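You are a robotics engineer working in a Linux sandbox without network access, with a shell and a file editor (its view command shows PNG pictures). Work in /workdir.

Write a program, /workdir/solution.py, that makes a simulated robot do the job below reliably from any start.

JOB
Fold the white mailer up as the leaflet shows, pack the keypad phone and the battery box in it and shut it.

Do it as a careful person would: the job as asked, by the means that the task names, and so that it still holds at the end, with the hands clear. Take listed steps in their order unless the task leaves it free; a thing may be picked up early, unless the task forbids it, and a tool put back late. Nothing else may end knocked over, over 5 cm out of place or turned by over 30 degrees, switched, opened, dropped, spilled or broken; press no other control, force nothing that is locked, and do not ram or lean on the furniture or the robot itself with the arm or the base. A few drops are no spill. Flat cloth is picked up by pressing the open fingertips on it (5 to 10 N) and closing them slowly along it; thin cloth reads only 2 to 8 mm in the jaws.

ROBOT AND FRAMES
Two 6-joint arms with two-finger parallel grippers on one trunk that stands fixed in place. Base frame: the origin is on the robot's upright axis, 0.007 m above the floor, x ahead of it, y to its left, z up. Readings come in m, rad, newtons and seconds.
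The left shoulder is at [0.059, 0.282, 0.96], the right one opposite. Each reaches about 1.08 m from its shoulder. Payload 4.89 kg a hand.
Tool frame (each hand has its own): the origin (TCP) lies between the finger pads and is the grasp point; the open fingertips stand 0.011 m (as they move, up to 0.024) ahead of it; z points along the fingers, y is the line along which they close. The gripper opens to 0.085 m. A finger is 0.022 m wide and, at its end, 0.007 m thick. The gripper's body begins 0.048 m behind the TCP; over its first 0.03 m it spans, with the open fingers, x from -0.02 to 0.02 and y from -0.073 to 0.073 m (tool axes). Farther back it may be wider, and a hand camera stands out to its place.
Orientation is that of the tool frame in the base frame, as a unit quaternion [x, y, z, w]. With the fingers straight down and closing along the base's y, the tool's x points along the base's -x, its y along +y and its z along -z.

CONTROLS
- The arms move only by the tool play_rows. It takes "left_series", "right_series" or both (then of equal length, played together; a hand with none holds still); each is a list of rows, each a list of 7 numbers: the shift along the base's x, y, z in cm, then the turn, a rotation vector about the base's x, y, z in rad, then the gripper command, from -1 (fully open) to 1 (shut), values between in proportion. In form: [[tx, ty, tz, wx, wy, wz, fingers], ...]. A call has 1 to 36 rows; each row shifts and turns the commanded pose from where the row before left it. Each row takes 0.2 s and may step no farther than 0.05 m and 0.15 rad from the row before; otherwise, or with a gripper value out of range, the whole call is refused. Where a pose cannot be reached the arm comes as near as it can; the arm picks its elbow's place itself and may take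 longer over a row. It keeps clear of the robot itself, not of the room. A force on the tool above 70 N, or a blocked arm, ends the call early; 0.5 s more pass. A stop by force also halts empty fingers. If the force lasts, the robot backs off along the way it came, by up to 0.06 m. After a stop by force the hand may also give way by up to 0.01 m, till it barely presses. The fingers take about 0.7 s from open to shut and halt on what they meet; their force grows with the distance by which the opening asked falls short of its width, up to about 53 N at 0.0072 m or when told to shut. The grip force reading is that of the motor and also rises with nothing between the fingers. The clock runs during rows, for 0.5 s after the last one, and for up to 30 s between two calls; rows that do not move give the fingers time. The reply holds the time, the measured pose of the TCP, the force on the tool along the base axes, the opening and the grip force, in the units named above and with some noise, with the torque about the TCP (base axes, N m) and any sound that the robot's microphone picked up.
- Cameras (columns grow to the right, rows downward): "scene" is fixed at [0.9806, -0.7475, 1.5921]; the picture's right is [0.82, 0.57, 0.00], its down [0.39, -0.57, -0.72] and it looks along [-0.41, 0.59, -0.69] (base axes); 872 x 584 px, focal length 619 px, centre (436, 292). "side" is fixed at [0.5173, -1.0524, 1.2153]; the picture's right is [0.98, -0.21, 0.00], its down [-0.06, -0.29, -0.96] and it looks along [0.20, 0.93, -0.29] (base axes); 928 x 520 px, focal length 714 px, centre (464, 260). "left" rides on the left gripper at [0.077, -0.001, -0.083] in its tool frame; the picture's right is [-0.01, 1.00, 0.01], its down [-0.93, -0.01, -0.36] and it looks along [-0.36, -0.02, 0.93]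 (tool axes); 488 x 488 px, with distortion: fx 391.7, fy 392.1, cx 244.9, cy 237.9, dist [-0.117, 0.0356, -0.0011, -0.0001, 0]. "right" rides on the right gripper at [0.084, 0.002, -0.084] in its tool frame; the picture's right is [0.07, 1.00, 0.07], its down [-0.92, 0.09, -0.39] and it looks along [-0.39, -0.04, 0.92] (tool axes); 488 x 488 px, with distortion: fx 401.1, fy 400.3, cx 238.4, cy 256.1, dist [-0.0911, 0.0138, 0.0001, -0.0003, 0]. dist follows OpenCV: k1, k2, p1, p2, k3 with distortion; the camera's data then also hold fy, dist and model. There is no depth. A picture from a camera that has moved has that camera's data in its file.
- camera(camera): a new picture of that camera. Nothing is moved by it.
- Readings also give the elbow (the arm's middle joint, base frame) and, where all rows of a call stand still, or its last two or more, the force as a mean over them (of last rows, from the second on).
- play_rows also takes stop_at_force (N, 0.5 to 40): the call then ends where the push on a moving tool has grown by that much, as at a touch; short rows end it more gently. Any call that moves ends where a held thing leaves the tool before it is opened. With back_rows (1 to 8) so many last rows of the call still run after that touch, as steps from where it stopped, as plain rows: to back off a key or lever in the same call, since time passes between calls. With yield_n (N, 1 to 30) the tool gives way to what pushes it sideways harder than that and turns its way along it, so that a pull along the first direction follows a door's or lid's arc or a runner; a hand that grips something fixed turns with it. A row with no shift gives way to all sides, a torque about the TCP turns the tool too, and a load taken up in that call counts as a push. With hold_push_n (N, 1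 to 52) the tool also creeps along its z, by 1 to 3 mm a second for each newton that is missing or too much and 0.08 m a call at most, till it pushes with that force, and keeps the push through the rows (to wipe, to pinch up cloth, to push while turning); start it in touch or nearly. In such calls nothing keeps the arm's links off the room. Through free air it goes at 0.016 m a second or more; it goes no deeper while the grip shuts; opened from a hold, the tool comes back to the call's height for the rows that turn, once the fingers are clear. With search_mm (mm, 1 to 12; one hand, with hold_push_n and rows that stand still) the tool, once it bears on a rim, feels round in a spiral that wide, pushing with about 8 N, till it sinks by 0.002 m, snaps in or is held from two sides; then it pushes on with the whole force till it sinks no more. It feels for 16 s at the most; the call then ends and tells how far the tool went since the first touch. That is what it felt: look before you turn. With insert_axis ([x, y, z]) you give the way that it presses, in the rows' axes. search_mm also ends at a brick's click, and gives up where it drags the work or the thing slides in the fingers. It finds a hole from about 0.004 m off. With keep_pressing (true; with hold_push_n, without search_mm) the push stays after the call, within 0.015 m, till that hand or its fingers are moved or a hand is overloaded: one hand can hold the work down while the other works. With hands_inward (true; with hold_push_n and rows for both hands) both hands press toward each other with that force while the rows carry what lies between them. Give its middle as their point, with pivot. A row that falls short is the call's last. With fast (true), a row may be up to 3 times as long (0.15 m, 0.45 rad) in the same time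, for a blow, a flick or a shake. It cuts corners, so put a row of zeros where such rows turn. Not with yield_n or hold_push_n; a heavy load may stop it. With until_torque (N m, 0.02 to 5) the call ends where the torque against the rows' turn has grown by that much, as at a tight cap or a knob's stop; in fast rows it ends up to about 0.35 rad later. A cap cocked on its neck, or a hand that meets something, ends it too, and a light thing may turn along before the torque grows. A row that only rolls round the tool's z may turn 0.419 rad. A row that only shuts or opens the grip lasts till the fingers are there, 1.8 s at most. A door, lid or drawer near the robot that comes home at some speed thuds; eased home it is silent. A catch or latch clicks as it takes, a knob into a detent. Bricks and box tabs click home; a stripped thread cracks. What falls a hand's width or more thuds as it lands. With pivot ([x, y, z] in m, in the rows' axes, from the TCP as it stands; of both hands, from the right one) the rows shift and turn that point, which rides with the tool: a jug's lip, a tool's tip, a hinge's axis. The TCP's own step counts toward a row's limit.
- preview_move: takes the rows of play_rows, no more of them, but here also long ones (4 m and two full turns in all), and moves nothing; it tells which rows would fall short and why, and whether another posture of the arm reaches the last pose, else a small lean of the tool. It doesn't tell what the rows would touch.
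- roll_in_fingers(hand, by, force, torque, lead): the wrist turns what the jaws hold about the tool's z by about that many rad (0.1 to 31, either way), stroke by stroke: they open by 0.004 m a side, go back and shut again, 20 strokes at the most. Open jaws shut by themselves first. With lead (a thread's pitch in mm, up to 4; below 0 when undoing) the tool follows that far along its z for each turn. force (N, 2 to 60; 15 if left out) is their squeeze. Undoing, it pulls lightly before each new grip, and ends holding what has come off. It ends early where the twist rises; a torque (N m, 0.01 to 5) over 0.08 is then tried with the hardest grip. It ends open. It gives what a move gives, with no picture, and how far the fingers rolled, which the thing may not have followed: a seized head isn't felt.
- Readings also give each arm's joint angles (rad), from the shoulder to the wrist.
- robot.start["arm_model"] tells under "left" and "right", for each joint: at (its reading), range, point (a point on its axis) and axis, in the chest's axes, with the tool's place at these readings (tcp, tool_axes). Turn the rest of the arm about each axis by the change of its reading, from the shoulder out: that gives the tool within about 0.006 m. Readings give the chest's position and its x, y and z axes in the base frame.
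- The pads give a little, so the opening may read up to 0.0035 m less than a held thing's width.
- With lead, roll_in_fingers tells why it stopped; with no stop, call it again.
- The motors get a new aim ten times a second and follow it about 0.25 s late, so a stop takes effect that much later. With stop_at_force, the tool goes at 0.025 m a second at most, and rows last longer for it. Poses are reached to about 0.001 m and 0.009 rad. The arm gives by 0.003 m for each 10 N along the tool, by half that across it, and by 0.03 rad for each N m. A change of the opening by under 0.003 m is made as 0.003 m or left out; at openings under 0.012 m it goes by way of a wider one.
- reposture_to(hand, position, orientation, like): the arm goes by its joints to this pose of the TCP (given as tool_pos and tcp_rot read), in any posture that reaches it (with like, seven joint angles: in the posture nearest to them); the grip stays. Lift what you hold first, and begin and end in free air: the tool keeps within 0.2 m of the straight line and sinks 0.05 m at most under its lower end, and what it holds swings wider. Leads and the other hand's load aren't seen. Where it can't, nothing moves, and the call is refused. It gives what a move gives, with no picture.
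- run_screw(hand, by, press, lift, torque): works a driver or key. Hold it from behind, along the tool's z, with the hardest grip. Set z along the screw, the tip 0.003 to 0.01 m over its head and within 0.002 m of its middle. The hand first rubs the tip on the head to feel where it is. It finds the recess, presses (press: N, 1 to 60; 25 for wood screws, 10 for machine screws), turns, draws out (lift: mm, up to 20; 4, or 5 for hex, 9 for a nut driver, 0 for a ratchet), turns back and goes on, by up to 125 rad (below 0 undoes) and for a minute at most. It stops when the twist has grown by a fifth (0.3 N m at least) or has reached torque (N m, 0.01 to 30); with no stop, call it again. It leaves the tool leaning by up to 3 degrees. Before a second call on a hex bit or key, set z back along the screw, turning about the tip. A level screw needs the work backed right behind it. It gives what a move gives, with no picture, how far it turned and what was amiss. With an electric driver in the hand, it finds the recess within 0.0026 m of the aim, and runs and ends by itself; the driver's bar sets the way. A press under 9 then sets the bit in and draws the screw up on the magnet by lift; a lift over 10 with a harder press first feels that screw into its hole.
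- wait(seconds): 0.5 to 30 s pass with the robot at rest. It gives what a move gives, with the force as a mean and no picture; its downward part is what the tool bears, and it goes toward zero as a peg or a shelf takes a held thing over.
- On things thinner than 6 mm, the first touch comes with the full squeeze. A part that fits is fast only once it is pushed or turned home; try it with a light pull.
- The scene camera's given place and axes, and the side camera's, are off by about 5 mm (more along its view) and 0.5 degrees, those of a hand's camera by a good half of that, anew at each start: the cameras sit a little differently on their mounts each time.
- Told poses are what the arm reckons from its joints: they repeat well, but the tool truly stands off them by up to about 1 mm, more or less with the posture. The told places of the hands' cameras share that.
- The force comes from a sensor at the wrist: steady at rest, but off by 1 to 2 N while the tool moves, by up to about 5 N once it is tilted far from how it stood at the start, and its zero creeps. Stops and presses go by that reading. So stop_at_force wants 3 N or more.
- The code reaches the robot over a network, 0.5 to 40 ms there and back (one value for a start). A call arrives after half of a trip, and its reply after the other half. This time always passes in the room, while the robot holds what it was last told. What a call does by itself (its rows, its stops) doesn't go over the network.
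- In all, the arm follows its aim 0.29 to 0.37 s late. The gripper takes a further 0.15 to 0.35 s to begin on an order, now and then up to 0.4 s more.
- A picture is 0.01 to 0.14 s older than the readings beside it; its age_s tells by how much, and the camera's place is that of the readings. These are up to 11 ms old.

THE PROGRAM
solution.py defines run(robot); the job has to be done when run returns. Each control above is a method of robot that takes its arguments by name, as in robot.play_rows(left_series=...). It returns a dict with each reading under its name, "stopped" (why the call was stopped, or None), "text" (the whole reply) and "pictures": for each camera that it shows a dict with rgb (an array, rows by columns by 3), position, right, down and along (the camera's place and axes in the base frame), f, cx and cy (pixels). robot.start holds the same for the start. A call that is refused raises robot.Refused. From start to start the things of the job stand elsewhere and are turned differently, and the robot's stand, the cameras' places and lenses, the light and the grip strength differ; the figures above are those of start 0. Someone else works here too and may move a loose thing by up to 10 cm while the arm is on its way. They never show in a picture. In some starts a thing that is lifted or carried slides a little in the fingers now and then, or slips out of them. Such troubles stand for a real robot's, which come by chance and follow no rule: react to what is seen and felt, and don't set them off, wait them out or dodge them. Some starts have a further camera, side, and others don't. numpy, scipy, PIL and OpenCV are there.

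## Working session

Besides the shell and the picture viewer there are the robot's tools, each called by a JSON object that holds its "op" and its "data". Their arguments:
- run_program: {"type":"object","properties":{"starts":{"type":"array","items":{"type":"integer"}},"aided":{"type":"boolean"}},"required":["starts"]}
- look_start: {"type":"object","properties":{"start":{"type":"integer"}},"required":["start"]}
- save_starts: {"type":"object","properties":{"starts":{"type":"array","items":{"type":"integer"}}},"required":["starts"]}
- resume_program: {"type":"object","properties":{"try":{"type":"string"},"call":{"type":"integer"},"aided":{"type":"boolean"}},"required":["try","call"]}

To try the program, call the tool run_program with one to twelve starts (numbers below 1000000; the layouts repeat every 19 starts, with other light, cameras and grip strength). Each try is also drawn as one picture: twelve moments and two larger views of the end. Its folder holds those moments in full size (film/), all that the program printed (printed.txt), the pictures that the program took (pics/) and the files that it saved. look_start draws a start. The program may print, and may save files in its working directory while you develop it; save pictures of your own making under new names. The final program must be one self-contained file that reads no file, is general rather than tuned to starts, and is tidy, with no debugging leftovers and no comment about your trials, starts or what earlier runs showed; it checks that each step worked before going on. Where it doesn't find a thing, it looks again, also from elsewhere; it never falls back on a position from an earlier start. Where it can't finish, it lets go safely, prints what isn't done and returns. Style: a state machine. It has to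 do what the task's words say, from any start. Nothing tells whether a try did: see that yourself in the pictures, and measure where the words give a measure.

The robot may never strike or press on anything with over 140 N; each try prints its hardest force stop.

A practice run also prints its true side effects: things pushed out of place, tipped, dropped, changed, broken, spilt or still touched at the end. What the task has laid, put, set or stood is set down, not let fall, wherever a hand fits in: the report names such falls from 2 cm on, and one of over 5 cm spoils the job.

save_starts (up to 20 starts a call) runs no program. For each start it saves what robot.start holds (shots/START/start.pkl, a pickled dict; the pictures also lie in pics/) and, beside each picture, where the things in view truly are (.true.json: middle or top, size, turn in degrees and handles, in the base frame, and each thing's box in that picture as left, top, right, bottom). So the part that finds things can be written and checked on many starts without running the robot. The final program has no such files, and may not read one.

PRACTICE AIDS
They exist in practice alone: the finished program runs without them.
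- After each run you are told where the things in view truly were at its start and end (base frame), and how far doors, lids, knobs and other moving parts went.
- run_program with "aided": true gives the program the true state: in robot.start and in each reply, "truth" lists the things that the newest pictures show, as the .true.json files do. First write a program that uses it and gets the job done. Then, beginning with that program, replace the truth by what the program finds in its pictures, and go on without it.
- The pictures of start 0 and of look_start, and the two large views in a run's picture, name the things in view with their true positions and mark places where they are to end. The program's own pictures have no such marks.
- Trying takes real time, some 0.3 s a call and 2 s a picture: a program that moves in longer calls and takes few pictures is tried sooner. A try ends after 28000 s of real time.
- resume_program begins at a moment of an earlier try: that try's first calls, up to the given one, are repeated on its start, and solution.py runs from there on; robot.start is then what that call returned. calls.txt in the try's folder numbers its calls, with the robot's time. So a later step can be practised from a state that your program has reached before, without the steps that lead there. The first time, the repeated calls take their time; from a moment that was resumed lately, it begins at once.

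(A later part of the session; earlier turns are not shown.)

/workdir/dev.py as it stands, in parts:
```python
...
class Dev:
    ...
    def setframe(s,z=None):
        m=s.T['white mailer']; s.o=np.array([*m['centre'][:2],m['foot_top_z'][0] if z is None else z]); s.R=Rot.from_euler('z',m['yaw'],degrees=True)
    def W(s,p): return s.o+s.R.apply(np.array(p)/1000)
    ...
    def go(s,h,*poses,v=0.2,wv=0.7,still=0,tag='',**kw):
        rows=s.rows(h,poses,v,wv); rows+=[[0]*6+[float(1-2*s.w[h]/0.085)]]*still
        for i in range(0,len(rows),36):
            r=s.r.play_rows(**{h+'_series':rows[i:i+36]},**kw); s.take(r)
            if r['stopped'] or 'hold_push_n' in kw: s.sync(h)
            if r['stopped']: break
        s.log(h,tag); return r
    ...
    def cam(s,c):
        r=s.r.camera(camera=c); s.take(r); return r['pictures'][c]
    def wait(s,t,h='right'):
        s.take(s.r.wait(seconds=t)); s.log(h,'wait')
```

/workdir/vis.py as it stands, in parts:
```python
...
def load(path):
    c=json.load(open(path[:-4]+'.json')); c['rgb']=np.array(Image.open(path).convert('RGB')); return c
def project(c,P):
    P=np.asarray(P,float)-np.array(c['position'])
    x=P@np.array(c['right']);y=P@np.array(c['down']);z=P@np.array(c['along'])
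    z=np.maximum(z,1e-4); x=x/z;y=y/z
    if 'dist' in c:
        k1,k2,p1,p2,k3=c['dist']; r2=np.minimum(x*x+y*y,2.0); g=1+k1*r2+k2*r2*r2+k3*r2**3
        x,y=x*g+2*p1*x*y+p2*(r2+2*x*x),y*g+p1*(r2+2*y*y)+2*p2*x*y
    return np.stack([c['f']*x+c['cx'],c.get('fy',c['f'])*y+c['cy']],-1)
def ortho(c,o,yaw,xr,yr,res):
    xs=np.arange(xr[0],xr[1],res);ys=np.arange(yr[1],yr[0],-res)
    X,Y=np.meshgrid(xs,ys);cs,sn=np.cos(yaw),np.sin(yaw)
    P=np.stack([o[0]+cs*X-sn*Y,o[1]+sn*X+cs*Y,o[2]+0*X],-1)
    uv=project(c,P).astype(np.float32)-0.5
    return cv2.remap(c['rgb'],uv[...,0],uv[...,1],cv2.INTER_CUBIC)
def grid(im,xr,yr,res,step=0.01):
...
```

```bash
cd /workdir; cat $(ls -d runs/*|tail -1)/log.txt
```

```text
4  l tip[-100.1   19.7  199.4] w85 F[ 0.4 -0.5 -1.3] box[0 0 1] 0/0 | 
8  r tip[  29.7 -135.4   10. ] w0 F[0.2 0.1 0.8] box[0 0 1] 0/0 | 
10  l tip[-29.7  49.7  13.3] w85 F[ 0.6  0.2 -1.5] box[0 0 1] 0/0 | 
13 hold l tip[-29.9  49.8   8.7] w86 F[  1.8 -11.3  35.4] box[0 0 1] 0/0 | 
15  r tip[  30.1 -125.9    0.1] w0 F[-0.2 -0.4  0.8] box[0 0 1] 0/0 | 
17  r tip[  30.2 -115.2   -0.5] w0 F[  2.  -10.4   2.6] box[0 3 1] 1/0 | 
18 a5 r tip[  30.9 -111.2    2.8] w0 F[  3.9 -13.9  -0.6] box[0 5 1] 1/0 | F=3
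20 a10 r tip[  31.2 -110.2    7.1] w0 F[  4.4 -13.5  -0.9] box[-1  6  1] 1/0 | F=8
21 a15 r tip[  30.9 -108.8   11.7] w0 F[  3.4 -14.3  -1.1] box[-1  6  1] 2/0 | F=12
23 a20 r tip[  31.  -107.4   16. ] w0 F[  5.3 -13.7   0. ] box[-1  7  1] 2/0 | F=16
24 a25 r tip[  31.  -105.7   21.1] w0 F[  4.7 -13.7   0.2] box[-1  7  1] 2/0 | F=22
26 a30 r tip[  30.8 -103.4   25.8] w0 F[  3.3 -12.5   1.2] box[-1  7  1] 2/0 | F=27
27 a35 r tip[  30.9 -100.9   30.6] w0 F[  3.6 -12.    2. ] box[-1  7  1] 2/0 | F=32
28 a40 r tip[ 30.5 -97.9  34.7] w0 F[  2.8 -10.5   2.9] box[-1  7  1] 2/0 | F=37
30 a45 r tip[ 30.6 -95.7  38.2] w0 F[ 3.5 -9.3  2.6] box[-1  7  1] 2/0 | F=41
32 rel r tip[  30.1 -128.5   40. ] w0 F[-0.3  0.3  0. ] box[-1  7  1] 2/0 | F=16
38 wait r tip[  30.1 -128.5   40. ] w0 F[-0.3  0.6 -0.4] box[-1  7  1] 2/0 | F=16
41  r tip[  30.  -135.9   39.7] w0 F[-0.   0.5  0. ] box[-1  7  1] 2/0 | F=16
42  r tip[  29.7 -127.9    1.3] w0 F[ 0.2 -0.3  0.7] box[-1  7  1] 2/0 | F=16
44 half r tip[  29.8 -115.4   18.5] w0 F[ 0.4 -0.3 -0.4] box[-1  7  1] 2/0 | F=16
46 a60 r tip[ 29.8 -97.1  36.1] w0 F[ 0.1 -0.2 -0.3] box[-1  7  1] 2/0 | F=16
49 wait r tip[ 29.7 -97.1  36.1] w0 F[ 0.1 -0.2 -0.6] box[-1  7  1] 2/0 | F=16
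52 rel r tip[  29.7 -128.2    1.1] w0 F[0.1 0.5 0.4] box[-1  7  1] 2/0 | F=16
63 wait r tip[  29.7 -128.2    1.1] w0 F[-0.1  0.5  0.6] box[-1  7  1] 2/0 | F=16
64  r tip[  29.7 -128.2    1.1] w0 F[-0.   0.5  0.5] box[-1  7  1] 2/0 | F=16
66 half r tip[  30.  -107.2   28.5] w0 F[-0.4 -0.5 -0.4] box[-1  7  1] 2/0 | F=16
69 a90 r tip[ 29.2 -67.4  43.6] w0 F[ 0.2 -0.9  0.1] box[-1  7  1] 2/0 | F=16
73 wait r tip[ 29.2 -67.4  43.6] w0 F[ 0.1 -0.5  0.2] box[-1  7  1] 2/0 | F=16
77 rel r tip[  30.3 -128.     1.5] w0 F[0.1 0.2 0.2] box[-1  7  1] 2/0 | F=16
88 wait r tip[  30.3 -128.     1.4] w0 F[0.  0.3 0.2] box[-1  7  1] 1/0 | F=16
88  r tip[  30.4 -128.     1.4] w0 F[0.2 0.6 0.1] box[-1  7  1] 1/0 | F=16
91 half r tip[  30.  -106.8   28.6] w0 F[ 0.1 -0.3 -0.3] box[-1  7  1] 1/0 | F=16
94 a90 r tip[ 29.2 -67.4  43.4] w0 F[ 0.3 -0.5  0.2] box[-1  7  1] 1/0 | F=16
97 wait r tip[ 29.2 -67.5  43.4] w0 F[ 0.1 -0.6  0.1] box[-1  7  1] 1/0 | F=16
102 rel r tip[  29.9 -127.8    0.9] w0 F[-0.1 -0.1  0.2] box[-1  7  1] 1/0 | F=16
112 wait r tip[  29.8 -127.7    1. ] w0 F[-0.   0.1  0.3] box[-1  7  1] 1/0 | F=16
113  r tip[  29.9 -127.8    1. ] w0 F[-0.1  0.1  0.2] box[-1  7  1] 1/0 | F=16
116 half r tip[  30.3 -100.    33.7] w0 F[ 0.2 -0.4 -0.4] box[-1  7  1] 1/0 | F=16
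119 a110 r tip[ 29.9 -50.9  42.3] w0 F[-0.1 -0.7 -0.1] box[-1  7  1] 1/0 | F=16
122 wait r tip[ 29.9 -50.9  42.4] w0 F[-0.1 -0.4 -0.1] box[-1  7  1] 1/0 | F=16
127 rel r tip[  30.3 -127.4    0.9] w0 F[0.3 0.3 0.1] box[-1  7  1] 1/0 | F=16
137 wait r tip[  30.3 -127.4    0.9] w0 F[0.1 0.2 0.2] box[-1  7  1] 1/0 | F=16
138  r tip[  30.3 -127.4    0.9] w0 F[0.  0.2 0. ] box[-1  7  1] 1/0 | F=16
141 half r tip[ 29.5 -92.7  37.9] w0 F[ 0.2 -1.  -0.5] box[-1  7  1] 1/0 | F=16
144 a130 r tip[ 29.7 -37.5  34. ] w0 F[ 0.  -0.5 -0.1] box[-1  7  1] 1/0 | F=16
148 wait r tip[ 29.7 -37.5  34. ] w0 F[-0.  -0.2  0.5] box[-1  7  1] 1/0 | F=16
152 rel r tip[  29.9 -127.2    0.9] w0 F[0.1 0.5 0.1] box[-1  7  1] 1/0 | F=16
163 wait r tip[  29.9 -127.2    0.9] w0 F[ 0.1  0.5 -0.1] box[-1  7  1] 1/0 | F=16
164  r tip[  29.9 -127.2    0.9] w0 F[ 0.2  0.6 -0.1] box[-1  7  1] 1/0 | F=16
167 half r tip[ 30.  -84.   41.3] w0 F[ 0.5 -0.2 -0.4] box[-1  7  1] 1/0 | F=16
170 a150 r tip[ 30.7 -27.   21.7] w0 F[ 0.3 -0.4  0.3] box[-1  7  1] 1/0 | F=16
173 wait r tip[ 30.7 -27.   21.7] w0 F[ 0.2 -0.5  0.3] box[-1  7  1] 1/0 | F=16
178 rel r tip[  31.2 -127.7    1.1] w0 F[0.3 0.2 0. ] box[-1  7  1] 1/0 | F=16
188 wait r tip[  31.2 -127.7    1.1] w0 F[0.2 0.5 0.1] box[-1  7  1] 1/0 | F=16
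```

```bash
cd /workdir; sed -n 14,22p runs/010_start2/calls.txt; cat > solution.py <<'EOF'
import sys; sys.path.insert(0,'/workdir')
from dev import *
def run(robot):
    sys.stdout=open('log.txt','w',buffering=1)
    d=Dev(robot); d.cam('scene'); d.setframe(); P=d.pose
    X=(0,-1,0)
    def edge(a,off=0,dz=-15):
        r=np.radians(a); return P((40,-54-11-59*np.cos(r)-1.5*np.sin(r)-off,max(1,59*np.sin(r)+dz)),x=X,w=0)
    def face(a):
        r=np.radians(a); return P((40,-54-10-45*np.cos(r)-1.5*np.sin(r),45*np.sin(r)),x=X,w=0)
    d.go('right',P((30,-135,40),x=X,w=0))
    for a in (60,90,90,110,120,130,150):
        a0=d.T['white mailer front wall']['now']
        d.go('right',edge(min(a0,80),5))
        path=[edge(b) if b<=90 else face(b) for b in np.linspace(a0,a,7)]
        for k in range(1,7,2): d.go('right',*path[k-1:k+2],v=0.04,still=3,tag=f'a{a}')
        if a==120: d.wait(20)
        d.go('right',*path[::-1],edge(min(a0,80),5),v=0.05,still=3,tag='rel')
    d.wait(30)
    d.cam('scene')
EOF
```

```text
14 28.3 s play_rows
15 29.8 s play_rows
16 32.4 s play_rows
17 37.9 s wait
18 41.0 s play_rows
19 41.8 s play_rows
20 43.8 s play_rows
21 45.8 s play_rows
22 49.4 s wait
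```

{"op": "resume_program", "data": {"try": "010_start2", "call": 17, "aided": true}}

```text
start 2: the program ran to its end; ended at 165 s after 40 calls; force stops 0; side effects: mailer is still touched; mailer back is still touched; picture: runs/011_start2/film.png
truly, at the start (base frame, m): white mailer middle [0.732, -0.029, 0.739], turned -105.0 degrees; keypad phone middle [0.637, 0.305, 0.746], turned -95.0 degrees; white mailer inside top [0.736, -0.03, 0.741], turned -105.0 degrees; battery box middle [0.839, -0.286, 0.746], turned 155.0 degrees; white mailer left inner wall middle [0.78, 0.153, 0.739], turned to 0.0 degrees (shut 90.0, open 0.0); leaflet middle [0.959, 0.251, 0.87], turned -56.0 degrees; white mailer left wall top middle [0.772, 0.121, 0.739], turned to 0.0 degrees (shut 90.0, open 0.0); white mailer left front ear middle [0.682, 0.101, 0.739], turned to -0.0 degrees (shut 90.0, open 0.0); white mailer right inner wall middle [0.685, -0.211, 0.739], turned to 0.0 degrees (shut 90.0, open 0.0); white mailer right wall top middle [0.693, -0.18, 0.739], turned to 0.0 degrees (shut 90.0, open 0.0); white mailer left outer wall middle [0.764, 0.09, 0.739], turned to -0.0 degrees (shut 90.0, open 0.0); white mailer right front ear middle [0.624, -0.118, 0.739], turned to -0.0 degrees (shut 90.0, open 0.0); white mailer right outer wall middle [0.701, -0.148, 0.739], turned to -0.0 degrees (shut 90.0, open 0.0); white mailer right back ear middle [0.783, -0.16, 0.739], turned to 0.0 degrees (shut 90.0, open 0.0); white mailer left back ear middle [0.841, 0.06, 0.739], turned to 0.0 degrees (shut 90.0, open 0.0); white mailer front wall middle [0.652, -0.008, 0.739], turned to 0.0 degrees (shut 90.0, open 0.0)
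truly, at the end (base frame, m): white mailer middle [0.739, -0.03, 0.739], turned -104.0 degrees; keypad phone middle [0.637, 0.305, 0.746], turned -95.0 degrees; white mailer inside top [0.743, -0.031, 0.741], turned -104.0 degrees; battery box middle [0.839, -0.286, 0.746], turned 155.0 degrees; white mailer back wall middle [0.82, -0.05, 0.739], turned to -0.0 degrees (shut 90.0, open 0.0); white mailer front wall middle [0.682, -0.017, 0.768], turned to 81.3 degrees (shut 90.0, open 0.0); white mailer right front ear middle [0.652, -0.126, 0.766], turned to -10.0 degrees (shut 90.0, open 0.0); white mailer left back ear middle [0.845, 0.061, 0.739], turned to 0.1 degrees (shut 90.0, open 0.0); white mailer left outer wall middle [0.768, 0.089, 0.739], turned to 0.0 degrees (shut 90.0, open 0.0); white mailer lid middle [0.9, -0.069, 0.739], turned to 0.0 degrees (shut 90.0, open 0.0); white mailer left wall top middle [0.775, 0.121, 0.739], turned to -0.0 degrees (shut 90.0, open 0.0); white mailer left lid wing middle [0.925, 0.031, 0.739], turned to 0.1 degrees (shut 90.0, open 0.0); white mailer right outer wall middle [0.71, -0.15, 0.739], turned to 0.0 degrees (shut 90.0, open 0.0); white mailer left front ear middle [0.705, 0.094, 0.766], turned to -10.0 degrees (shut 90.0, open 0.0); white mailer right back ear middle [0.792, -0.16, 0.739], turned to 0.1 degrees (shut 90.0, open 0.0); white mailer right wall top middle [0.703, -0.182, 0.739], turned to -0.0 degrees (shut 90.0, open 0.0)
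truly, parts that move: white mailer left inner wall turns from 90 (shut) to 0 (open) degrees: 0 at the start, 0 to 0 on the way, -0 at the end; white mailer left wall top turns from 90 (shut) to 0 (open) degrees: 0 at the start, 0 to 0 on the way, -0 at the end; white mailer left front ear turns from 90 (shut) to 0 (open) degrees: -0 at the start, -27.9 to -0 on the way, -10 at the end; white mailer right inner wall turns from 90 (shut) to 0 (open) degrees: 0 at the start, 0 to 0 on the way, 0 at the end; white mailer right wall top turns from 90 (shut) to 0 (open) degrees: 0 at the start, 0 to 0 on the way, -0 at the end; white mailer left outer wall turns from 90 (shut) to 0 (open) degrees: -0 at the start, -0 to 0.1 on the way, 0 at the end; white mailer right front ear turns from 90 (shut) to 0 (open) degrees: -0 at the start, -27.9 to -0 on the way, -10 at the end; white mailer right outer wall turns from 90 (shut) to 0 (open) degrees: -0 at the start, -0 to -0 on the way, 0 at the end
```

```bash
cd /workdir; cat $(ls -d runs/*|tail -1)/log.txt
```

```text
41  r tip[  31.1 -134.9   39.8] w0 F[ 0.1 -0.1  0. ] box[0 0 1] 0/0 | F=16
42  r tip[  40.9 -127.8    1.4] w0 F[0.  0.  0.9] box[0 0 1] 0/0 | F=16
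44 a60 r tip[  40.5 -118.    14.2] w0 F[ 1.2 -4.1 -0.3] box[0 0 1] 0/0 | F=28
46 a60 r tip[  40.8 -110.3   25.8] w0 F[ 0.9 -5.5 -0.8] box[0 0 1] 0/0 | F=42
47 a60 r tip[ 40.6 -98.5  36.2] w0 F[ 2.1 -6.2  1.7] box[0 0 1] 0/0 | F=57
50 rel r tip[  40.8 -127.7    1.5] w0 F[-0.1  0.6  0.2] box[0 0 1] 0/0 | F=27
51  r tip[  40.4 -123.6   11.7] w0 F[ 0.5 -0.3 -0.3] box[0 0 1] 0/0 | F=27
53 a90 r tip[  40.6 -107.6   28.2] w0 F[-0.2 -3.9 -0.2] box[0 0 1] 0/0 | F=46
55 a90 r tip[ 40.5 -90.   40.4] w0 F[-0.5 -5.1  1.4] box[0 0 1] 0/0 | F=67
58 a90 r tip[ 40.5 -68.3  44.1] w0 F[ 0.5 -3.4  1.3] box[0 0 1] 0/0 | F=89
62 rel r tip[  40.6 -123.7   11.8] w0 F[ 0.1  0.1 -0.1] box[0 0 1] 0/0 | F=45
62  r tip[  40.8 -113.5   26.4] w0 F[ 0.2 -0.3 -0.3] box[0 0 1] 0/0 | F=45
64 a90 r tip[ 40.7 -97.1  35.8] w0 F[ 0.6 -2.3  0.2] box[0 0 1] 0/0 | F=59
66 a90 r tip[ 41.1 -82.9  42.1] w0 F[ 0.4 -2.5  0.4] box[0 0 1] 0/0 | F=74
68 a90 r tip[ 40.1 -67.5  44.3] w0 F[-0.1 -3.4  1.4] box[0 0 1] 0/0 | F=90
71 rel r tip[  41.  -113.6   26.4] w0 F[-0.2  0.7  0. ] box[0 0 1] 0/0 | F=48
72  r tip[  41.1 -111.6   28.3] w0 F[ 0.2 -0.1 -0.2] box[0 0 1] 0/0 | F=48
74 a110 r tip[ 41.1 -88.6  39.5] w0 F[ 0.6 -1.6  0.3] box[0 0 1] 0/0 | F=68
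76 a110 r tip[ 40.3 -68.5  43.6] w0 F[-1.2 -2.9  0.1] box[0 0 1] 0/0 | F=89
78 a110 r tip[ 40.5 -51.4  41.6] w0 F[-0.3 -4.7 -0.1] box[0 0 1] 0/0 | F=111
82 rel r tip[  40.7 -111.6   28.2] w0 F[0.  0.3 0.1] box[0 0 1] 0/0 | F=57
83  r tip[  41.1 -104.1   34. ] w0 F[ 0.1 -0.3 -0.5] box[0 0 1] 0/0 | F=57
85 a120 r tip[ 40.9 -78.9  42.7] w0 F[ 0.4 -1.9 -0.1] box[0 0 1] 0/0 | F=78
87 a120 r tip[ 40.8 -59.8  43.6] w0 F[ 0.4 -3.6 -0.8] box[0 0 1] 0/0 | F=99
90 a120 r tip[ 40.9 -43.7  38.3] w0 F[ 0.2 -4.4  1. ] box[0 0 1] 0/0 | F=122
110 wait r tip[ 40.9 -43.5  38.3] w0 F[ 0.2 -3.7  1. ] box[0 0 1] -1/0 | F=122
114 rel r tip[  40.7 -103.5   34.1] w0 F[0.1 0.4 0.2] box[0 0 1] -1/0 | F=72
114  r tip[ 41.2 -89.8  40.5] w0 F[ 0.2 -0.7 -0.1] box[0 0 1] -1/0 | F=72
116 a130 r tip[ 40.9 -64.7  44.4] w0 F[-0.6 -2.4  0.1] box[0 0 1] -1/0 | F=93
118 a130 r tip[ 41.2 -50.1  41.9] w0 F[-0.9 -3.1  0.5] box[0 0 1] -1/0 | F=112
120 a130 r tip[ 41.1 -37.   34.8] w0 F[-0.5 -3.8  1.3] box[0 0 1] -1/0 | F=132
123 rel r tip[ 40.4 -89.8  40.7] w0 F[0.3 0.5 0.1] box[0 0 1] -1/0 | F=75
124  r tip[ 40.3 -87.2  41.3] w0 F[ 0.2 -0.1 -0.2] box[0 0 1] -1/0 | F=75
126 a150 r tip[ 40.8 -58.1  44.3] w0 F[-0.6 -2.5 -0.1] box[0 0 1] -1/0 | F=102
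128 a150 r tip[ 41.  -39.6  36.7] w0 F[ 0.6 -3.7  0.9] box[0 0 1] -1/0 | F=128
131 a150 r tip[ 40.9 -28.8  26. ] w0 F[  2.  -11.8   7.4] box[0 0 1] -1/0 | F=147 lfe=-28 rfe=-28
134 rel r tip[ 41.1 -86.9  40.9] w0 F[ 0.3  0.4 -0.2] box[0 0 1] -1/0 | F=81 lfe=-10 rfe=-10
164 wait r tip[ 41.1 -86.9  40.8] w0 F[-0.1  0.5 -0.2] box[0 0 1] -1/0 | F=81 lfe=-10 rfe=-10
```

```bash
cd /workdir
cat > solution.py <<'EOF'
import sys; sys.path.insert(0,'/workdir')
from dev import *
def run(robot):
    sys.stdout=open('log.txt','w',buffering=1)
    d=Dev(robot); d.cam('scene'); d.setframe(); P=d.pose
    X=(0,-1,0)
    def edge(a,off=0,dz=-15):
        r=np.radians(a); return P((40,-54-11-59*np.cos(r)-1.5*np.sin(r)-off,max(1,59*np.sin(r)+dz)),x=X,w=0)
    def face(a):
        r=np.radians(a); return P((40,-54-10-45*np.cos(r)-1.5*np.sin(r),45*np.sin(r)),x=X,w=0)
    d.go('right',P((30,-135,40),x=X,w=0))
    for t in ([],[5],[10],[20],[30,10],[30,30,20],[30]*5):
        a=126
        a0=d.T['white mailer front wall']['now']
        d.go('right',edge(min(a0,80),5))
        path=[edge(b) if b<=90 else face(b) for b in np.linspace(a0,a,7)]
        d.go('right',*path,v=0.04,still=3,tag=f'a{a}')
        for x in t: d.wait(x)
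        d.go('right',*path[::-1],edge(min(a0,80),5),v=0.05,still=3,tag='rel')
    for k in range(4): d.wait(30)
    d.cam('scene')
EOF
```

```text
(no output)
```

{"op": "resume_program", "data": {"try": "010_start2", "call": 17, "aided": true}}

```text
start 2: the program ran to its end; ended at 525 s after 41 calls; force stops 0; side effects: mailer is still touched; mailer back is still touched; picture: runs/012_start2/film.png
truly, at the start (base frame, m): white mailer middle [0.732, -0.029, 0.739], turned -105.0 degrees; keypad phone middle [0.637, 0.305, 0.746], turned -95.0 degrees; white mailer inside top [0.736, -0.03, 0.741], turned -105.0 degrees; battery box middle [0.839, -0.286, 0.746], turned 155.0 degrees; white mailer left inner wall middle [0.78, 0.153, 0.739], turned to 0.0 degrees (shut 90.0, open 0.0); leaflet middle [0.959, 0.251, 0.87], turned -56.0 degrees; white mailer left wall top middle [0.772, 0.121, 0.739], turned to 0.0 degrees (shut 90.0, open 0.0); white mailer left front ear middle [0.682, 0.101, 0.739], turned to -0.0 degrees (shut 90.0, open 0.0); white mailer right inner wall middle [0.685, -0.211, 0.739], turned to 0.0 degrees (shut 90.0, open 0.0); white mailer right wall top middle [0.693, -0.18, 0.739], turned to 0.0 degrees (shut 90.0, open 0.0); white mailer left outer wall middle [0.764, 0.09, 0.739], turned to -0.0 degrees (shut 90.0, open 0.0); white mailer right front ear middle [0.624, -0.118, 0.739], turned to -0.0 degrees (shut 90.0, open 0.0); white mailer right outer wall middle [0.701, -0.148, 0.739], turned to -0.0 degrees (shut 90.0, open 0.0); white mailer right back ear middle [0.783, -0.16, 0.739], turned to 0.0 degrees (shut 90.0, open 0.0); white mailer left back ear middle [0.841, 0.06, 0.739], turned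 to 0.0 degrees (shut 90.0, open 0.0); white mailer front wall middle [0.652, -0.008, 0.739], turned to 0.0 degrees (shut 90.0, open 0.0)
truly, at the end (base frame, m): white mailer middle [0.74, -0.031, 0.739], turned -104.0 degrees; keypad phone middle [0.637, 0.305, 0.746], turned -95.0 degrees; white mailer inside top [0.743, -0.032, 0.741], turned -104.0 degrees; battery box middle [0.839, -0.286, 0.746], turned 155.0 degrees; white mailer back wall middle [0.821, -0.05, 0.739], turned to -0.0 degrees (shut 90.0, open 0.0); white mailer front wall middle [0.68, -0.016, 0.768], turned to 76.2 degrees (shut 90.0, open 0.0); white mailer left back ear middle [0.846, 0.06, 0.739], turned to 0.1 degrees (shut 90.0, open 0.0); white mailer right front ear middle [0.654, -0.127, 0.767], turned to 0.0 degrees (shut 90.0, open 0.0); white mailer left outer wall middle [0.768, 0.089, 0.739], turned to 0.0 degrees (shut 90.0, open 0.0); white mailer lid middle [0.9, -0.07, 0.739], turned to 0.0 degrees (shut 90.0, open 0.0); white mailer left wall top middle [0.776, 0.121, 0.739], turned to -0.0 degrees (shut 90.0, open 0.0); white mailer left front ear middle [0.707, 0.094, 0.767], turned to 0.0 degrees (shut 90.0, open 0.0); white mailer right outer wall middle [0.711, -0.15, 0.739], turned to 0.0 degrees (shut 90.0, open 0.0); white mailer left lid wing middle [0.925, 0.031, 0.739], turned to 0.1 degrees (shut 90.0, open 0.0); white mailer right back ear middle [0.793, -0.16, 0.739], turned to 0.1 degrees (shut 90.0, open 0.0); white mailer right wall top middle [0.703, -0.182, 0.739], turned to -0.0 degrees (shut 90.0, open 0.0)
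truly, parts that move: white mailer left inner wall turns from 90 (shut) to 0 (open) degrees: 0 at the start, 0 to 0 on the way, -0 at the end; white mailer left wall top turns from 90 (shut) to 0 (open) degrees: 0 at the start, 0 to 0 on the way, -0 at the end; white mailer left front ear turns from 90 (shut) to 0 (open) degrees: -0 at the start, -0 to -0 on the way, 0 at the end; white mailer right inner wall turns from 90 (shut) to 0 (open) degrees: 0 at the start, 0 to 0 on the way, 0 at the end; white mailer right wall top turns from 90 (shut) to 0 (open) degrees: 0 at the start, 0 to 0 on the way, -0 at the end; white mailer left outer wall turns from 90 (shut) to 0 (open) degrees: -0 at the start, -0 to -0 on the way, 0 at the end; white mailer right front ear turns from 90 (shut) to 0 (open) degrees: -0 at the start, -0 to -0 on the way, 0 at the end; white mailer right outer wall turns from 90 (shut) to 0 (open) degrees: -0 at the start, -0 to -0 on the way, 0 at the end
```

```bash
cd /workdir; cat $(ls -d runs/*|tail -1)/log.txt; ls -l --time-style=full-iso $(ls -d runs/*|tail -1)
```

```text
41  r tip[  30.7 -135.7   39.7] w0 F[-0.1 -0.4 -0.1] box[0 0 1] 0/0 | F=16
42  r tip[  41.  -127.6    0.8] w0 F[-0.1 -0.1  0.4] box[0 0 1] 0/0 | F=16
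46 a126 r tip[ 40.4 -40.2  36.4] w0 F[ 0.  -4.1  0.8] box[0 0 1] 0/0 | F=128
50 rel r tip[  41.1 -127.1    1.3] w0 F[0.2 0.5 0.1] box[0 0 1] 0/0 | F=66
52  r tip[ 40.9 -95.7  39. ] w0 F[-0.4  0.  -0.1] box[0 0 1] 0/0 | F=66
55 a126 r tip[ 40.7 -39.6  36.2] w0 F[ 0.6 -4.1  1. ] box[0 0 1] 0/0 | F=128
60 wait r tip[ 40.7 -39.5  36.2] w0 F[ 0.1 -4.   0.8] box[0 0 1] 0/0 | F=128
64 rel r tip[ 40.6 -95.9  38.4] w0 F[-0.2  0.6  0. ] box[0 0 1] 0/0 | F=75
64  r tip[ 40.6 -87.3  41.4] w0 F[ 0.2 -0.5 -0.1] box[0 0 1] 0/0 | F=75
67 a126 r tip[ 40.8 -39.5  36.8] w0 F[-0.2 -3.7  0.9] box[0 0 1] 0/0 | F=128
78 wait r tip[ 40.8 -39.5  36.8] w0 F[-0.1 -3.6  0.9] box[0 0 1] 0/0 | F=128
81 rel r tip[ 40.9 -87.   41.3] w0 F[-0.   0.5  0.2] box[0 0 1] 0/0 | F=76
82  r tip[ 40.9 -87.   41.3] w0 F[0.3 0.4 0.2] box[0 0 1] 0/0 | F=76
84 a126 r tip[ 40.7 -39.1  36.1] w0 F[-0.2 -3.5  1. ] box[0 0 1] 0/0 | F=129
105 wait r tip[ 40.7 -39.   36.2] w0 F[ 0.2 -3.4  0.6] box[0 0 1] 0/0 | F=129
108 rel r tip[ 41.  -85.6  41.5] w0 F[-0.   0.2  0.1] box[0 0 1] 0/0 | F=76
109  r tip[ 41.  -85.6  41.5] w0 F[0.1 0.2 0.3] box[0 0 1] 0/0 | F=76
112 a126 r tip[ 40.6 -39.   36.4] w0 F[ 0.1 -3.6  0.7] box[0 0 1] -1/0 | F=129
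142 wait r tip[ 40.6 -38.9  36.5] w0 F[ 0.3 -3.1  0.7] box[0 0 1] -1/0 | F=129
153 wait r tip[ 40.6 -38.8  36.5] w0 F[ 0.1 -3.1  0.7] box[0 0 1] -1/0 | F=129
156 rel r tip[ 40.6 -85.2  41.9] w0 F[-0.   0.5 -0.3] box[0 0 1] -1/0 | F=76
156  r tip[ 40.6 -85.2  41.9] w0 F[ 0.1  0.4 -0.3] box[0 0 1] -1/0 | F=76
160 a126 r tip[ 40.5 -39.3  36.4] w0 F[ 0.6 -3.5  0.7] box[0 0 1] -1/0 | F=128
190 wait r tip[ 40.5 -39.2  36.4] w0 F[ 0.7 -3.1  0.7] box[0 0 1] -1/0 | F=128
220 wait r tip[ 40.5 -39.1  36.4] w0 F[ 0.7 -2.6  0.9] box[0 0 1] -1/0 | F=128
241 wait r tip[ 40.4 -39.3  36.6] w0 F[-0.1 -1.6  2.2] box[1 0 1] -1/0 | F=128
244 rel r tip[ 40.3 -85.6  41.6] w0 F[0.3 0.6 0. ] box[1 0 1] -1/0 | F=76
245  r tip[ 40.4 -85.6  41.6] w0 F[ 0.2  0.5 -0.2] box[1 0 1] -1/0 | F=76
248 a126 r tip[ 40.3 -38.9  36.5] w0 F[ 0.9 -3.1  1.4] box[1 0 1] -1/0 | F=128
278 wait r tip[ 40.3 -38.9  36.5] w0 F[ 0.6 -3.1  1.1] box[1 0 1] -1/0 | F=128
309 wait r tip[ 40.2 -39.2  36.5] w0 F[ 0.4 -2.1  2.4] box[1 0 1] -1/0 | F=128
339 wait r tip[ 40.2 -39.2  36.5] w0 F[ 0.3 -2.   2.5] box[1 0 1] -1/0 | F=128
370 wait r tip[ 40.2 -39.2  36.5] w0 F[ 0.3 -2.3  2.6] box[1 0 1] -1/0 | F=128
400 wait r tip[ 40.2 -39.2  36.5] w0 F[ 0.4 -2.1  2.5] box[1 0 1] -1/0 | F=128
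403 rel r tip[ 40.5 -85.8  41.7] w0 F[0.1 0.  0.4] box[1 0 1] -1/0 | F=76
434 wait r tip[ 40.5 -85.8  41.7] w0 F[0.  0.3 0.2] box[1 0 1] -1/0 | F=76
464 wait r tip[ 40.5 -85.8  41.7] w0 F[ 0.3  0.3 -0.1] box[1 0 1] -1/0 | F=76
495 wait r tip[ 40.5 -85.8  41.7] w0 F[0.5 0.1 0.2] box[1 0 1] -1/0 | F=76
525 wait r tip[ 40.5 -85.8  41.6] w0 F[0.3 0.2 0.1] box[1 1 1] -1/0 | F=76
total 1152
-rw-r--r-- 1 agent agent    1078 1970-01-01 00:00:00.000000000 +0000 calls.txt
drwxr-xr-x 2 agent agent    4096 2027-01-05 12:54:14.157602533 +0000 film
-rw-r--r-- 1 agent agent 1155773 1970-01-01 00:00:00.000000000 +0000 film.png
-rw-r--r-- 1 agent agent    2977 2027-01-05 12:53:49.844398787 +0000 log.txt
drwxr-xr-x 2 agent agent    4096 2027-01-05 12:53:50.559514759 +0000 pics
-rw-r--r-- 1 agent agent       0 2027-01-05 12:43:35.197575582 +0000 printed.txt
-rw-r--r-- 1 agent agent     941 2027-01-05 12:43:34.920025569 +0000 solution.py
```

```bash
cd /workdir
cat > lay.py <<'EOF'
from vis import *
ims=[]
for i in range(19):
    c=load(f'shots/{i}/pics/000_scene.png')
    m=[t for t in json.load(open(f'shots/{i}/pics/000_scene.true.json'))['things'] if t['name']=='white mailer'][0]
    xr=(-0.8,1.0);yr=(0,1.4);res=0.005
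    im=ortho(c,(0,0,m['foot_top_z'][0]),-np.pi/2,xr,yr,res).copy()
    px=lambda x,y:(int((-y-xr[0])/res),int((yr[1]-x)/res))
    for s in(1,-1):
        cv2.circle(im,px(.06,.42*s),4,(255,0,0),-1); cv2.circle(im,px(.06,.42*s),int(.9/res),(255,0,0),1)
    cv2.putText(im,str(i),(5,20),0,0.7,(255,255,0),2)
    ims.append(im)
ims.append(ims[0]*0)
Image.fromarray(np.vstack([np.hstack(ims[k:k+5]) for k in range(0,20,5)])).save('v/o.png')
EOF
python3 lay.py
```

```text
(no output)
```

View /workdir/v/o.png

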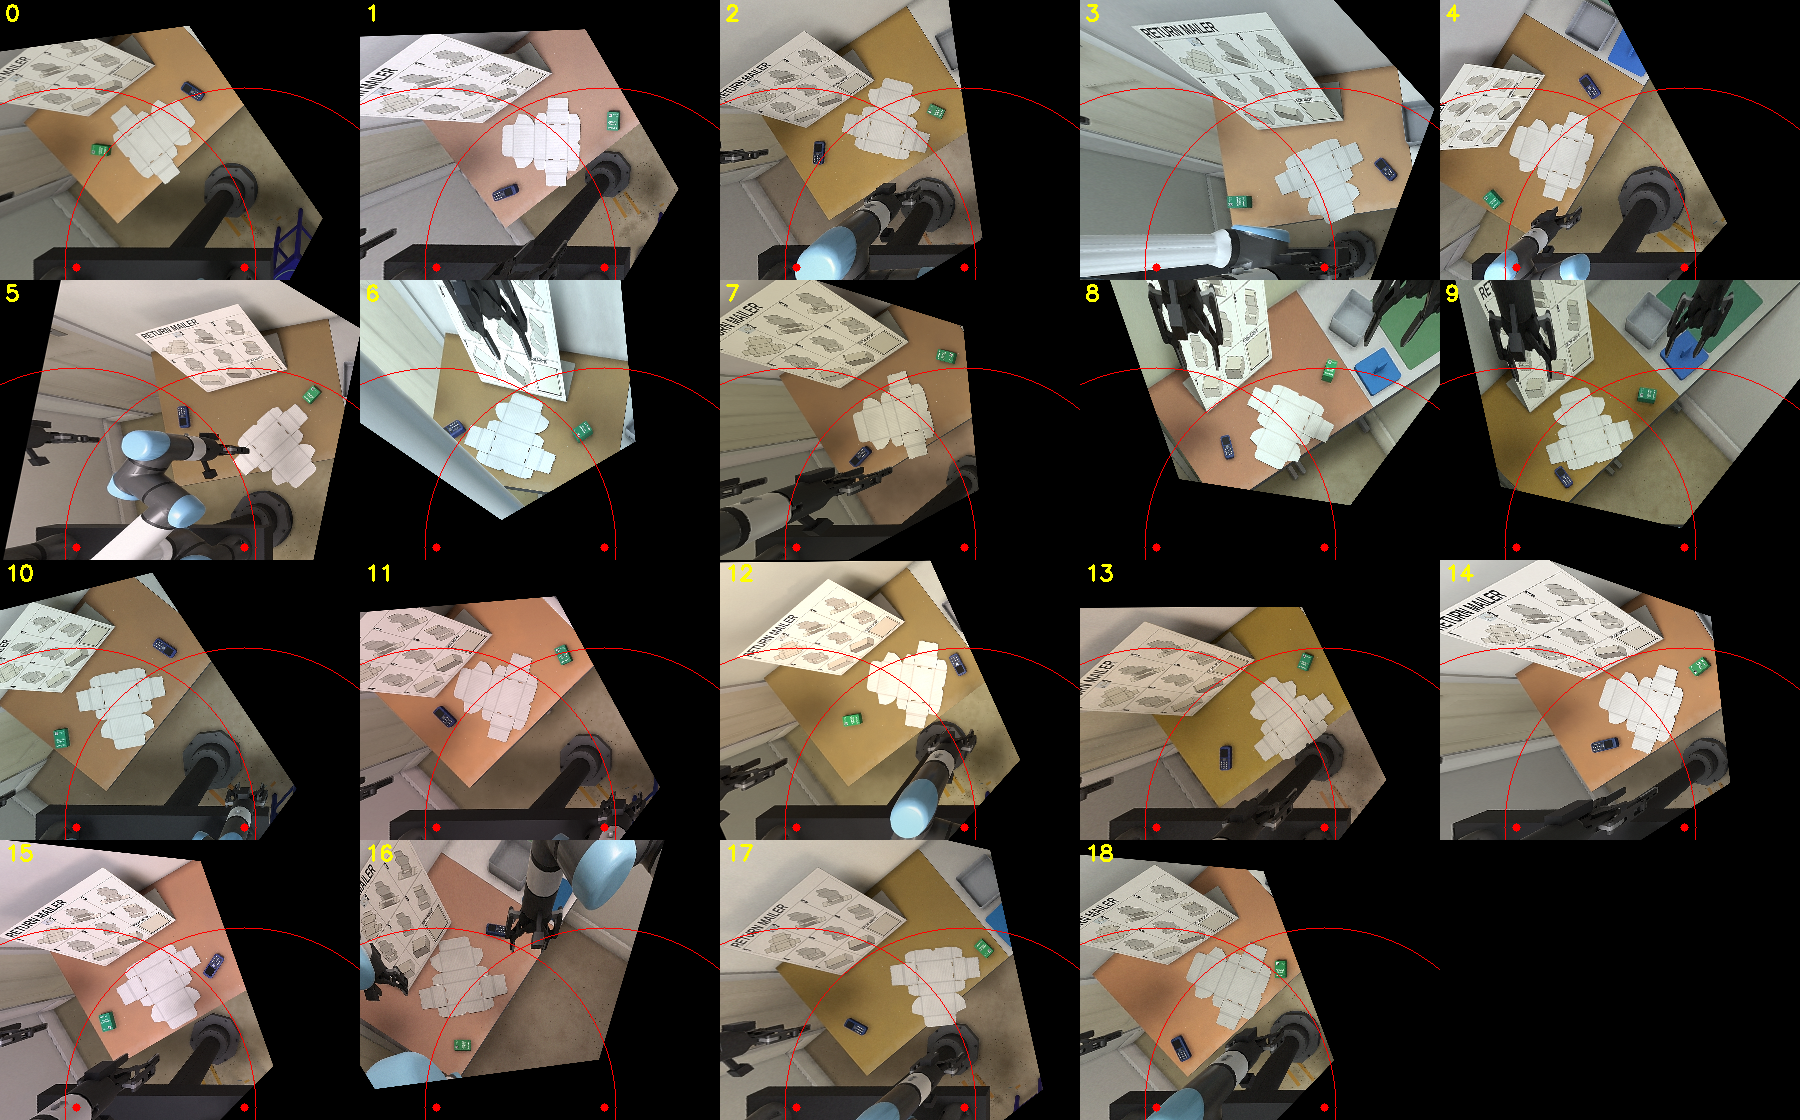

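{"op": "save_starts", "data": {"starts": [19,20,21,22,23,24,25,26,27,28,29,30,31,32,33,34,35,36,37,38]}}

```text
shots/19: start.pkl, pics/000_scene.true.json, pics/000_right.true.json, pics/000_left.true.json, pics/000_side.true.json
shots/20: start.pkl, pics/000_scene.true.json, pics/000_right.true.json, pics/000_left.true.json, pics/000_side.true.json
shots/21: start.pkl, pics/000_scene.true.json, pics/000_right.true.json, pics/000_left.true.json, pics/000_side.true.json
shots/22: start.pkl, pics/000_scene.true.json, pics/000_right.true.json, pics/000_left.true.json, pics/000_side.true.json
shots/23: start.pkl, pics/000_scene.true.json, pics/000_right.true.json, pics/000_left.true.json, pics/000_side.true.json
shots/24: start.pkl, pics/000_scene.true.json, pics/000_right.true.json, pics/000_left.true.json, pics/000_side.true.json
shots/25: start.pkl, pics/000_scene.true.json, pics/000_right.true.json, pics/000_left.true.json, pics/000_side.true.json
shots/26: start.pkl, pics/000_scene.true.json, pics/000_right.true.json, pics/000_left.true.json, pics/000_side.true.json
shots/27: start.pkl, pics/000_scene.true.json, pics/000_right.true.json, pics/000_left.true.json, pics/000_side.true.json
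shots/28: start.pkl, pics/000_scene.true.json, pics/000_right.true.json, pics/000_left.true.json, pics/000_side.true.json
shots/29: start.pkl, pics/000_scene.true.json, pics/000_right.true.json, pics/000_left.true.json, pics/000_side.true.json
shots/30: start.pkl, pics/000_scene.true.json, pics/000_right.true.json, pics/000_left.true.json, pics/000_side.true.json
shots/31: start.pkl, pics/000_scene.true.json, pics/000_right.true.json, pics/000_left.true.json, pics/000_side.true.json
shots/32: start.pkl, pics/000_scene.true.json, pics/000_right.true.json, pics/000_left.true.json, pics/000_side.true.json
shots/33: start.pkl, pics/000_scene.true.json, pics/000_right.true.json, pics/000_left.true.json, pics/000_side.true.json
shots/34: start.pkl, pics/000_scene.true.json, pics/000_right.true.json, pics/000_left.true.json, pics/000_side.true.json
shots/35: start.pkl, pics/000_scene.true.json, pics/000_right.true.json, pics/000_left.true.json, pics/000_side.true.json
shots/36: start.pkl, pics/000_scene.true.json, pics/000_right.true.json, pics/000_left.true.json, pics/000_side.true.json
shots/37: start.pkl, pics/000_scene.true.json, pics/000_right.true.json, pics/000_left.true.json, pics/000_side.true.json
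shots/38: start.pkl, pics/000_scene.true.json, pics/000_right.true.json, pics/000_left.true.json, pics/000_side.true.json
```

```bash
cd /workdir; python3 -c "
import json,glob,pickle
for i in [0,19,38,1,20,2,21,5,24]:
    T={}
    for f in glob.glob(f'shots/{i}/pics/*.true.json'):
        for t in json.load(open(f))['things']: T[t['name']]=t
    s=pickle.load(open(f'shots/{i}/start.pkl','rb'))
    print(i,s['left_tool_pos'],s['pictures']['scene']['position'],*[(T[n]['centre'],T[n]['yaw'],T[n]['size']) for n in ['white mailer','keypad phone']])
    if 'leaflet' in T: print(T['leaflet'])
from vis import *
from scipy.spatial.transform import Rotation as Rot
o=np.array([.732,-.029,.738]);R=Rot.from_euler('z',-105,degrees=True)
ims=[];res=.0005
for n,xo in [('015',.0),('013',.0),('011',.0),('004',0)]:
    c=load(f'runs/003_start2/pics/{n}_left.png')
    xr=(-.11,.11);yr=(-.01,.21)
    X,Y=np.meshgrid(np.arange(*xr,res),np.arange(yr[1],yr[0],-res))
    P=np.stack([0*X+.1-(.012 if n!='004' else 0),X,Y+.2],-1).reshape(-1,3)
    uv=project(c,R.apply(P)+o).reshape(*X.shape,2).astype('float32')-.5
    im=cv2.remap(c['rgb'],uv[...,0],uv[...,1],cv2.INTER_CUBIC)
    ims.append(grid(((im/255)**.6*255).astype('uint8'),xr,yr,res))
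Image.fromarray(np.hstack(ims)).save('v/o.png')
"
```

```text
0 [0.6191, 0.2829, 1.0416] [ 0.9806 -0.7475  1.5921] ([0.677, 0.086, 0.734], -141.0, [0.186, 0.108, 0.003]) ([0.943, -0.157, 0.741], -34.0, [0.048, 0.115, 0.017])
19 [0.6369, 0.2956, 0.9865] [ 1.1223 -0.8936  1.5021] ([0.677, 0.086, 0.734], -141.0, [0.186, 0.108, 0.003]) ([0.943, -0.157, 0.741], -34.0, [0.048, 0.115, 0.017])
38 [0.6281, 0.2996, 1.057] [ 0.9067 -0.4112  1.5657] ([0.677, 0.086, 0.734], -141.0, [0.186, 0.108, 0.003]) ([0.943, -0.157, 0.741], -34.0, [0.048, 0.115, 0.017])
1 [0.5541, 0.0852, 1.0168] [ 1.0248 -0.8448  1.407 ] ([0.698, -0.191, 0.751], -1.0, [0.186, 0.108, 0.003]) ([0.451, 0.052, 0.758], -159.0, [0.047, 0.112, 0.017])
20 [0.616, 0.1114, 1.0376] [ 0.9926 -1.0708  1.7346] ([0.698, -0.191, 0.751], -1.0, [0.186, 0.108, 0.003]) ([0.451, 0.052, 0.758], -159.0, [0.047, 0.112, 0.017])
{'name': 'leaflet', 'centre': [0.99, 0.063, 0.882], 'size': [0.42, 0.193, 0.265], 'yaw': -54.0, 'tilt': 0, 'foot_top_z': [0.75, 1.015], 'box': [50, 279, 354, 509]}
2 [0.6894, 0.3228, 0.9871] [ 0.8217 -0.5177  1.616 ] ([0.732, -0.029, 0.739], -105.0, [0.186, 0.108, 0.003]) ([0.637, 0.305, 0.746], -95.0, [0.049, 0.115, 0.015])
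{'name': 'leaflet', 'centre': [0.959, 0.251, 0.87], 'size': [0.42, 0.193, 0.265], 'yaw': -56.0, 'tilt': 0, 'foot_top_z': [0.738, 1.003], 'box': [11, 258, 366, 494]}
21 [0.5056, 0.2413, 1.0489] [ 0.9379 -0.7397  1.3328] ([0.732, -0.029, 0.739], -105.0, [0.186, 0.108, 0.003]) ([0.637, 0.305, 0.746], -95.0, [0.049, 0.115, 0.015])
5 [0.5602, -0.029, 1.0323] [ 0.4774 -1.2721  1.8591] ([0.593, -0.541, 0.732], 132.0, [0.186, 0.108, 0.003]) ([0.706, -0.107, 0.739], 97.0, [0.046, 0.109, 0.016])
24 [0.5591, -0.0416, 0.9743] [ 0.5206 -1.0012  1.6319] ([0.593, -0.541, 0.732], 132.0, [0.186, 0.108, 0.003]) ([0.706, -0.107, 0.739], 97.0, [0.046, 0.109, 0.016])
```

View /workdir/v/o.png

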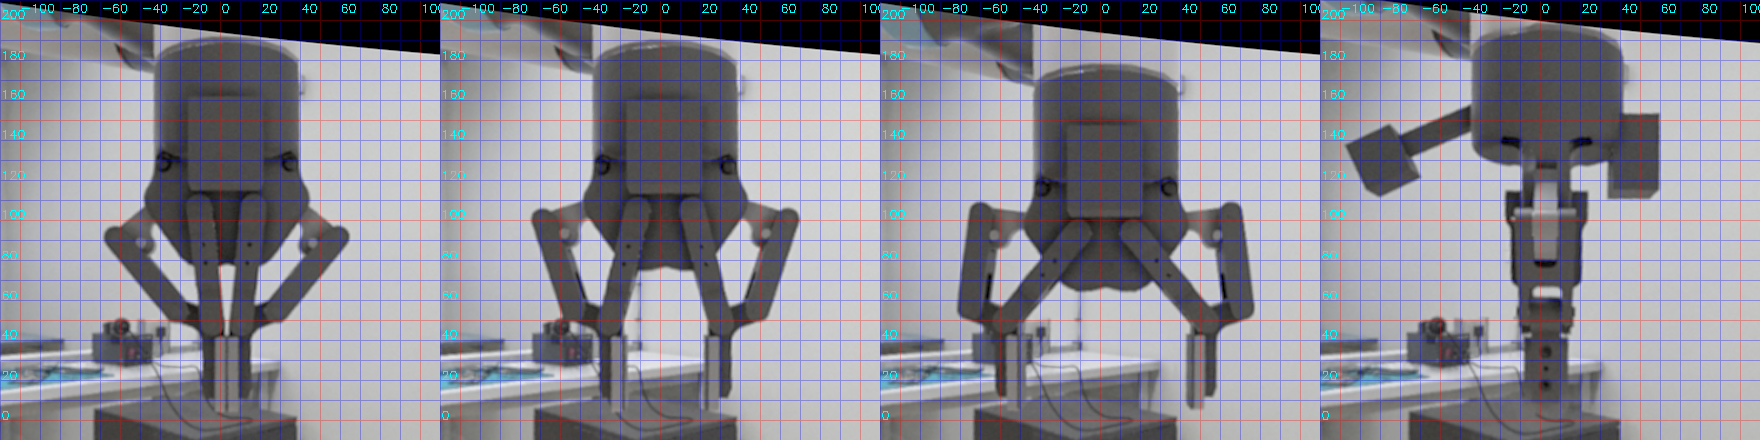

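```bash
cd /workdir
head -3 runs/011_start2/calls.txt; sed -n 16,20p runs/011_start2/calls.txt; sed -n 46,70p runs/002_start0/printed.txt | cut -c1-300 | grep -vE "^(left_|right_|chest)"; python3 -c "
import numpy,scipy,cv2;print(numpy.__version__,scipy.__version__,cv2.__version__)
import mujoco"
```

```text
1 4.1 s play_rows
2 7.9 s play_rows
3 9.7 s play_rows
16 32.4 s play_rows
17 37.9 s wait
18 37.9 s camera
19 40.8 s play_rows
20 41.8 s play_rows
[{"name": "white mailer", "centre": [0.677, 0.086, 0.734], "size": [0.186, 0.108, 0.003], "yaw": -141.0, "tilt": 0, "foot_top_z": [0.733, 0.736]}, {"name": "keypad phone", "centre": [0.943, -0.157, 0.741], "size": [0.048, 0.115, 0.017], "yaw": -34.0, "tilt": 0, "foot_top_z": [0.733, 0.75]}, {"name":
t: 5.9
left hand out of reach, approached as far as the arm can: row 7 (row 7: joint 3 at its end (1 is at the shoulder); short by 0.018 m and 0.105 rad)
left joints allow a turn about the tool's z of: [3.491, -2.443]
['stopped', 'text', 't', 'left_tool_pos', 'left_tcp_rot', 'left_wrist_force', 'left_torque', 'left_width', 'left_grasp_force', 'left_joint angles', 'left_elbow', 'left hand out of reach, approached as far as the arm can', 'right_tool_pos', 'right_tcp_rot', 'right_wrist_force', 'right_torque', 'right
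[{"name": "white mailer", "centre": [0.677, 0.086, 0.734], "size": [0.186, 0.108, 0.003], "yaw": -141.0, "tilt": 0, "foot_top_z": [0.733, 0.736]}, {"name": "keypad phone", "centre": [0.943, -0.157, 0.741], "size": [0.048, 0.115, 0.017], "yaw": -34.0, "tilt": 0, "foot_top_z": [0.733, 0.75]}, {"name":
t: 8.4
2.3.5 1.16.1 4.12.0
```

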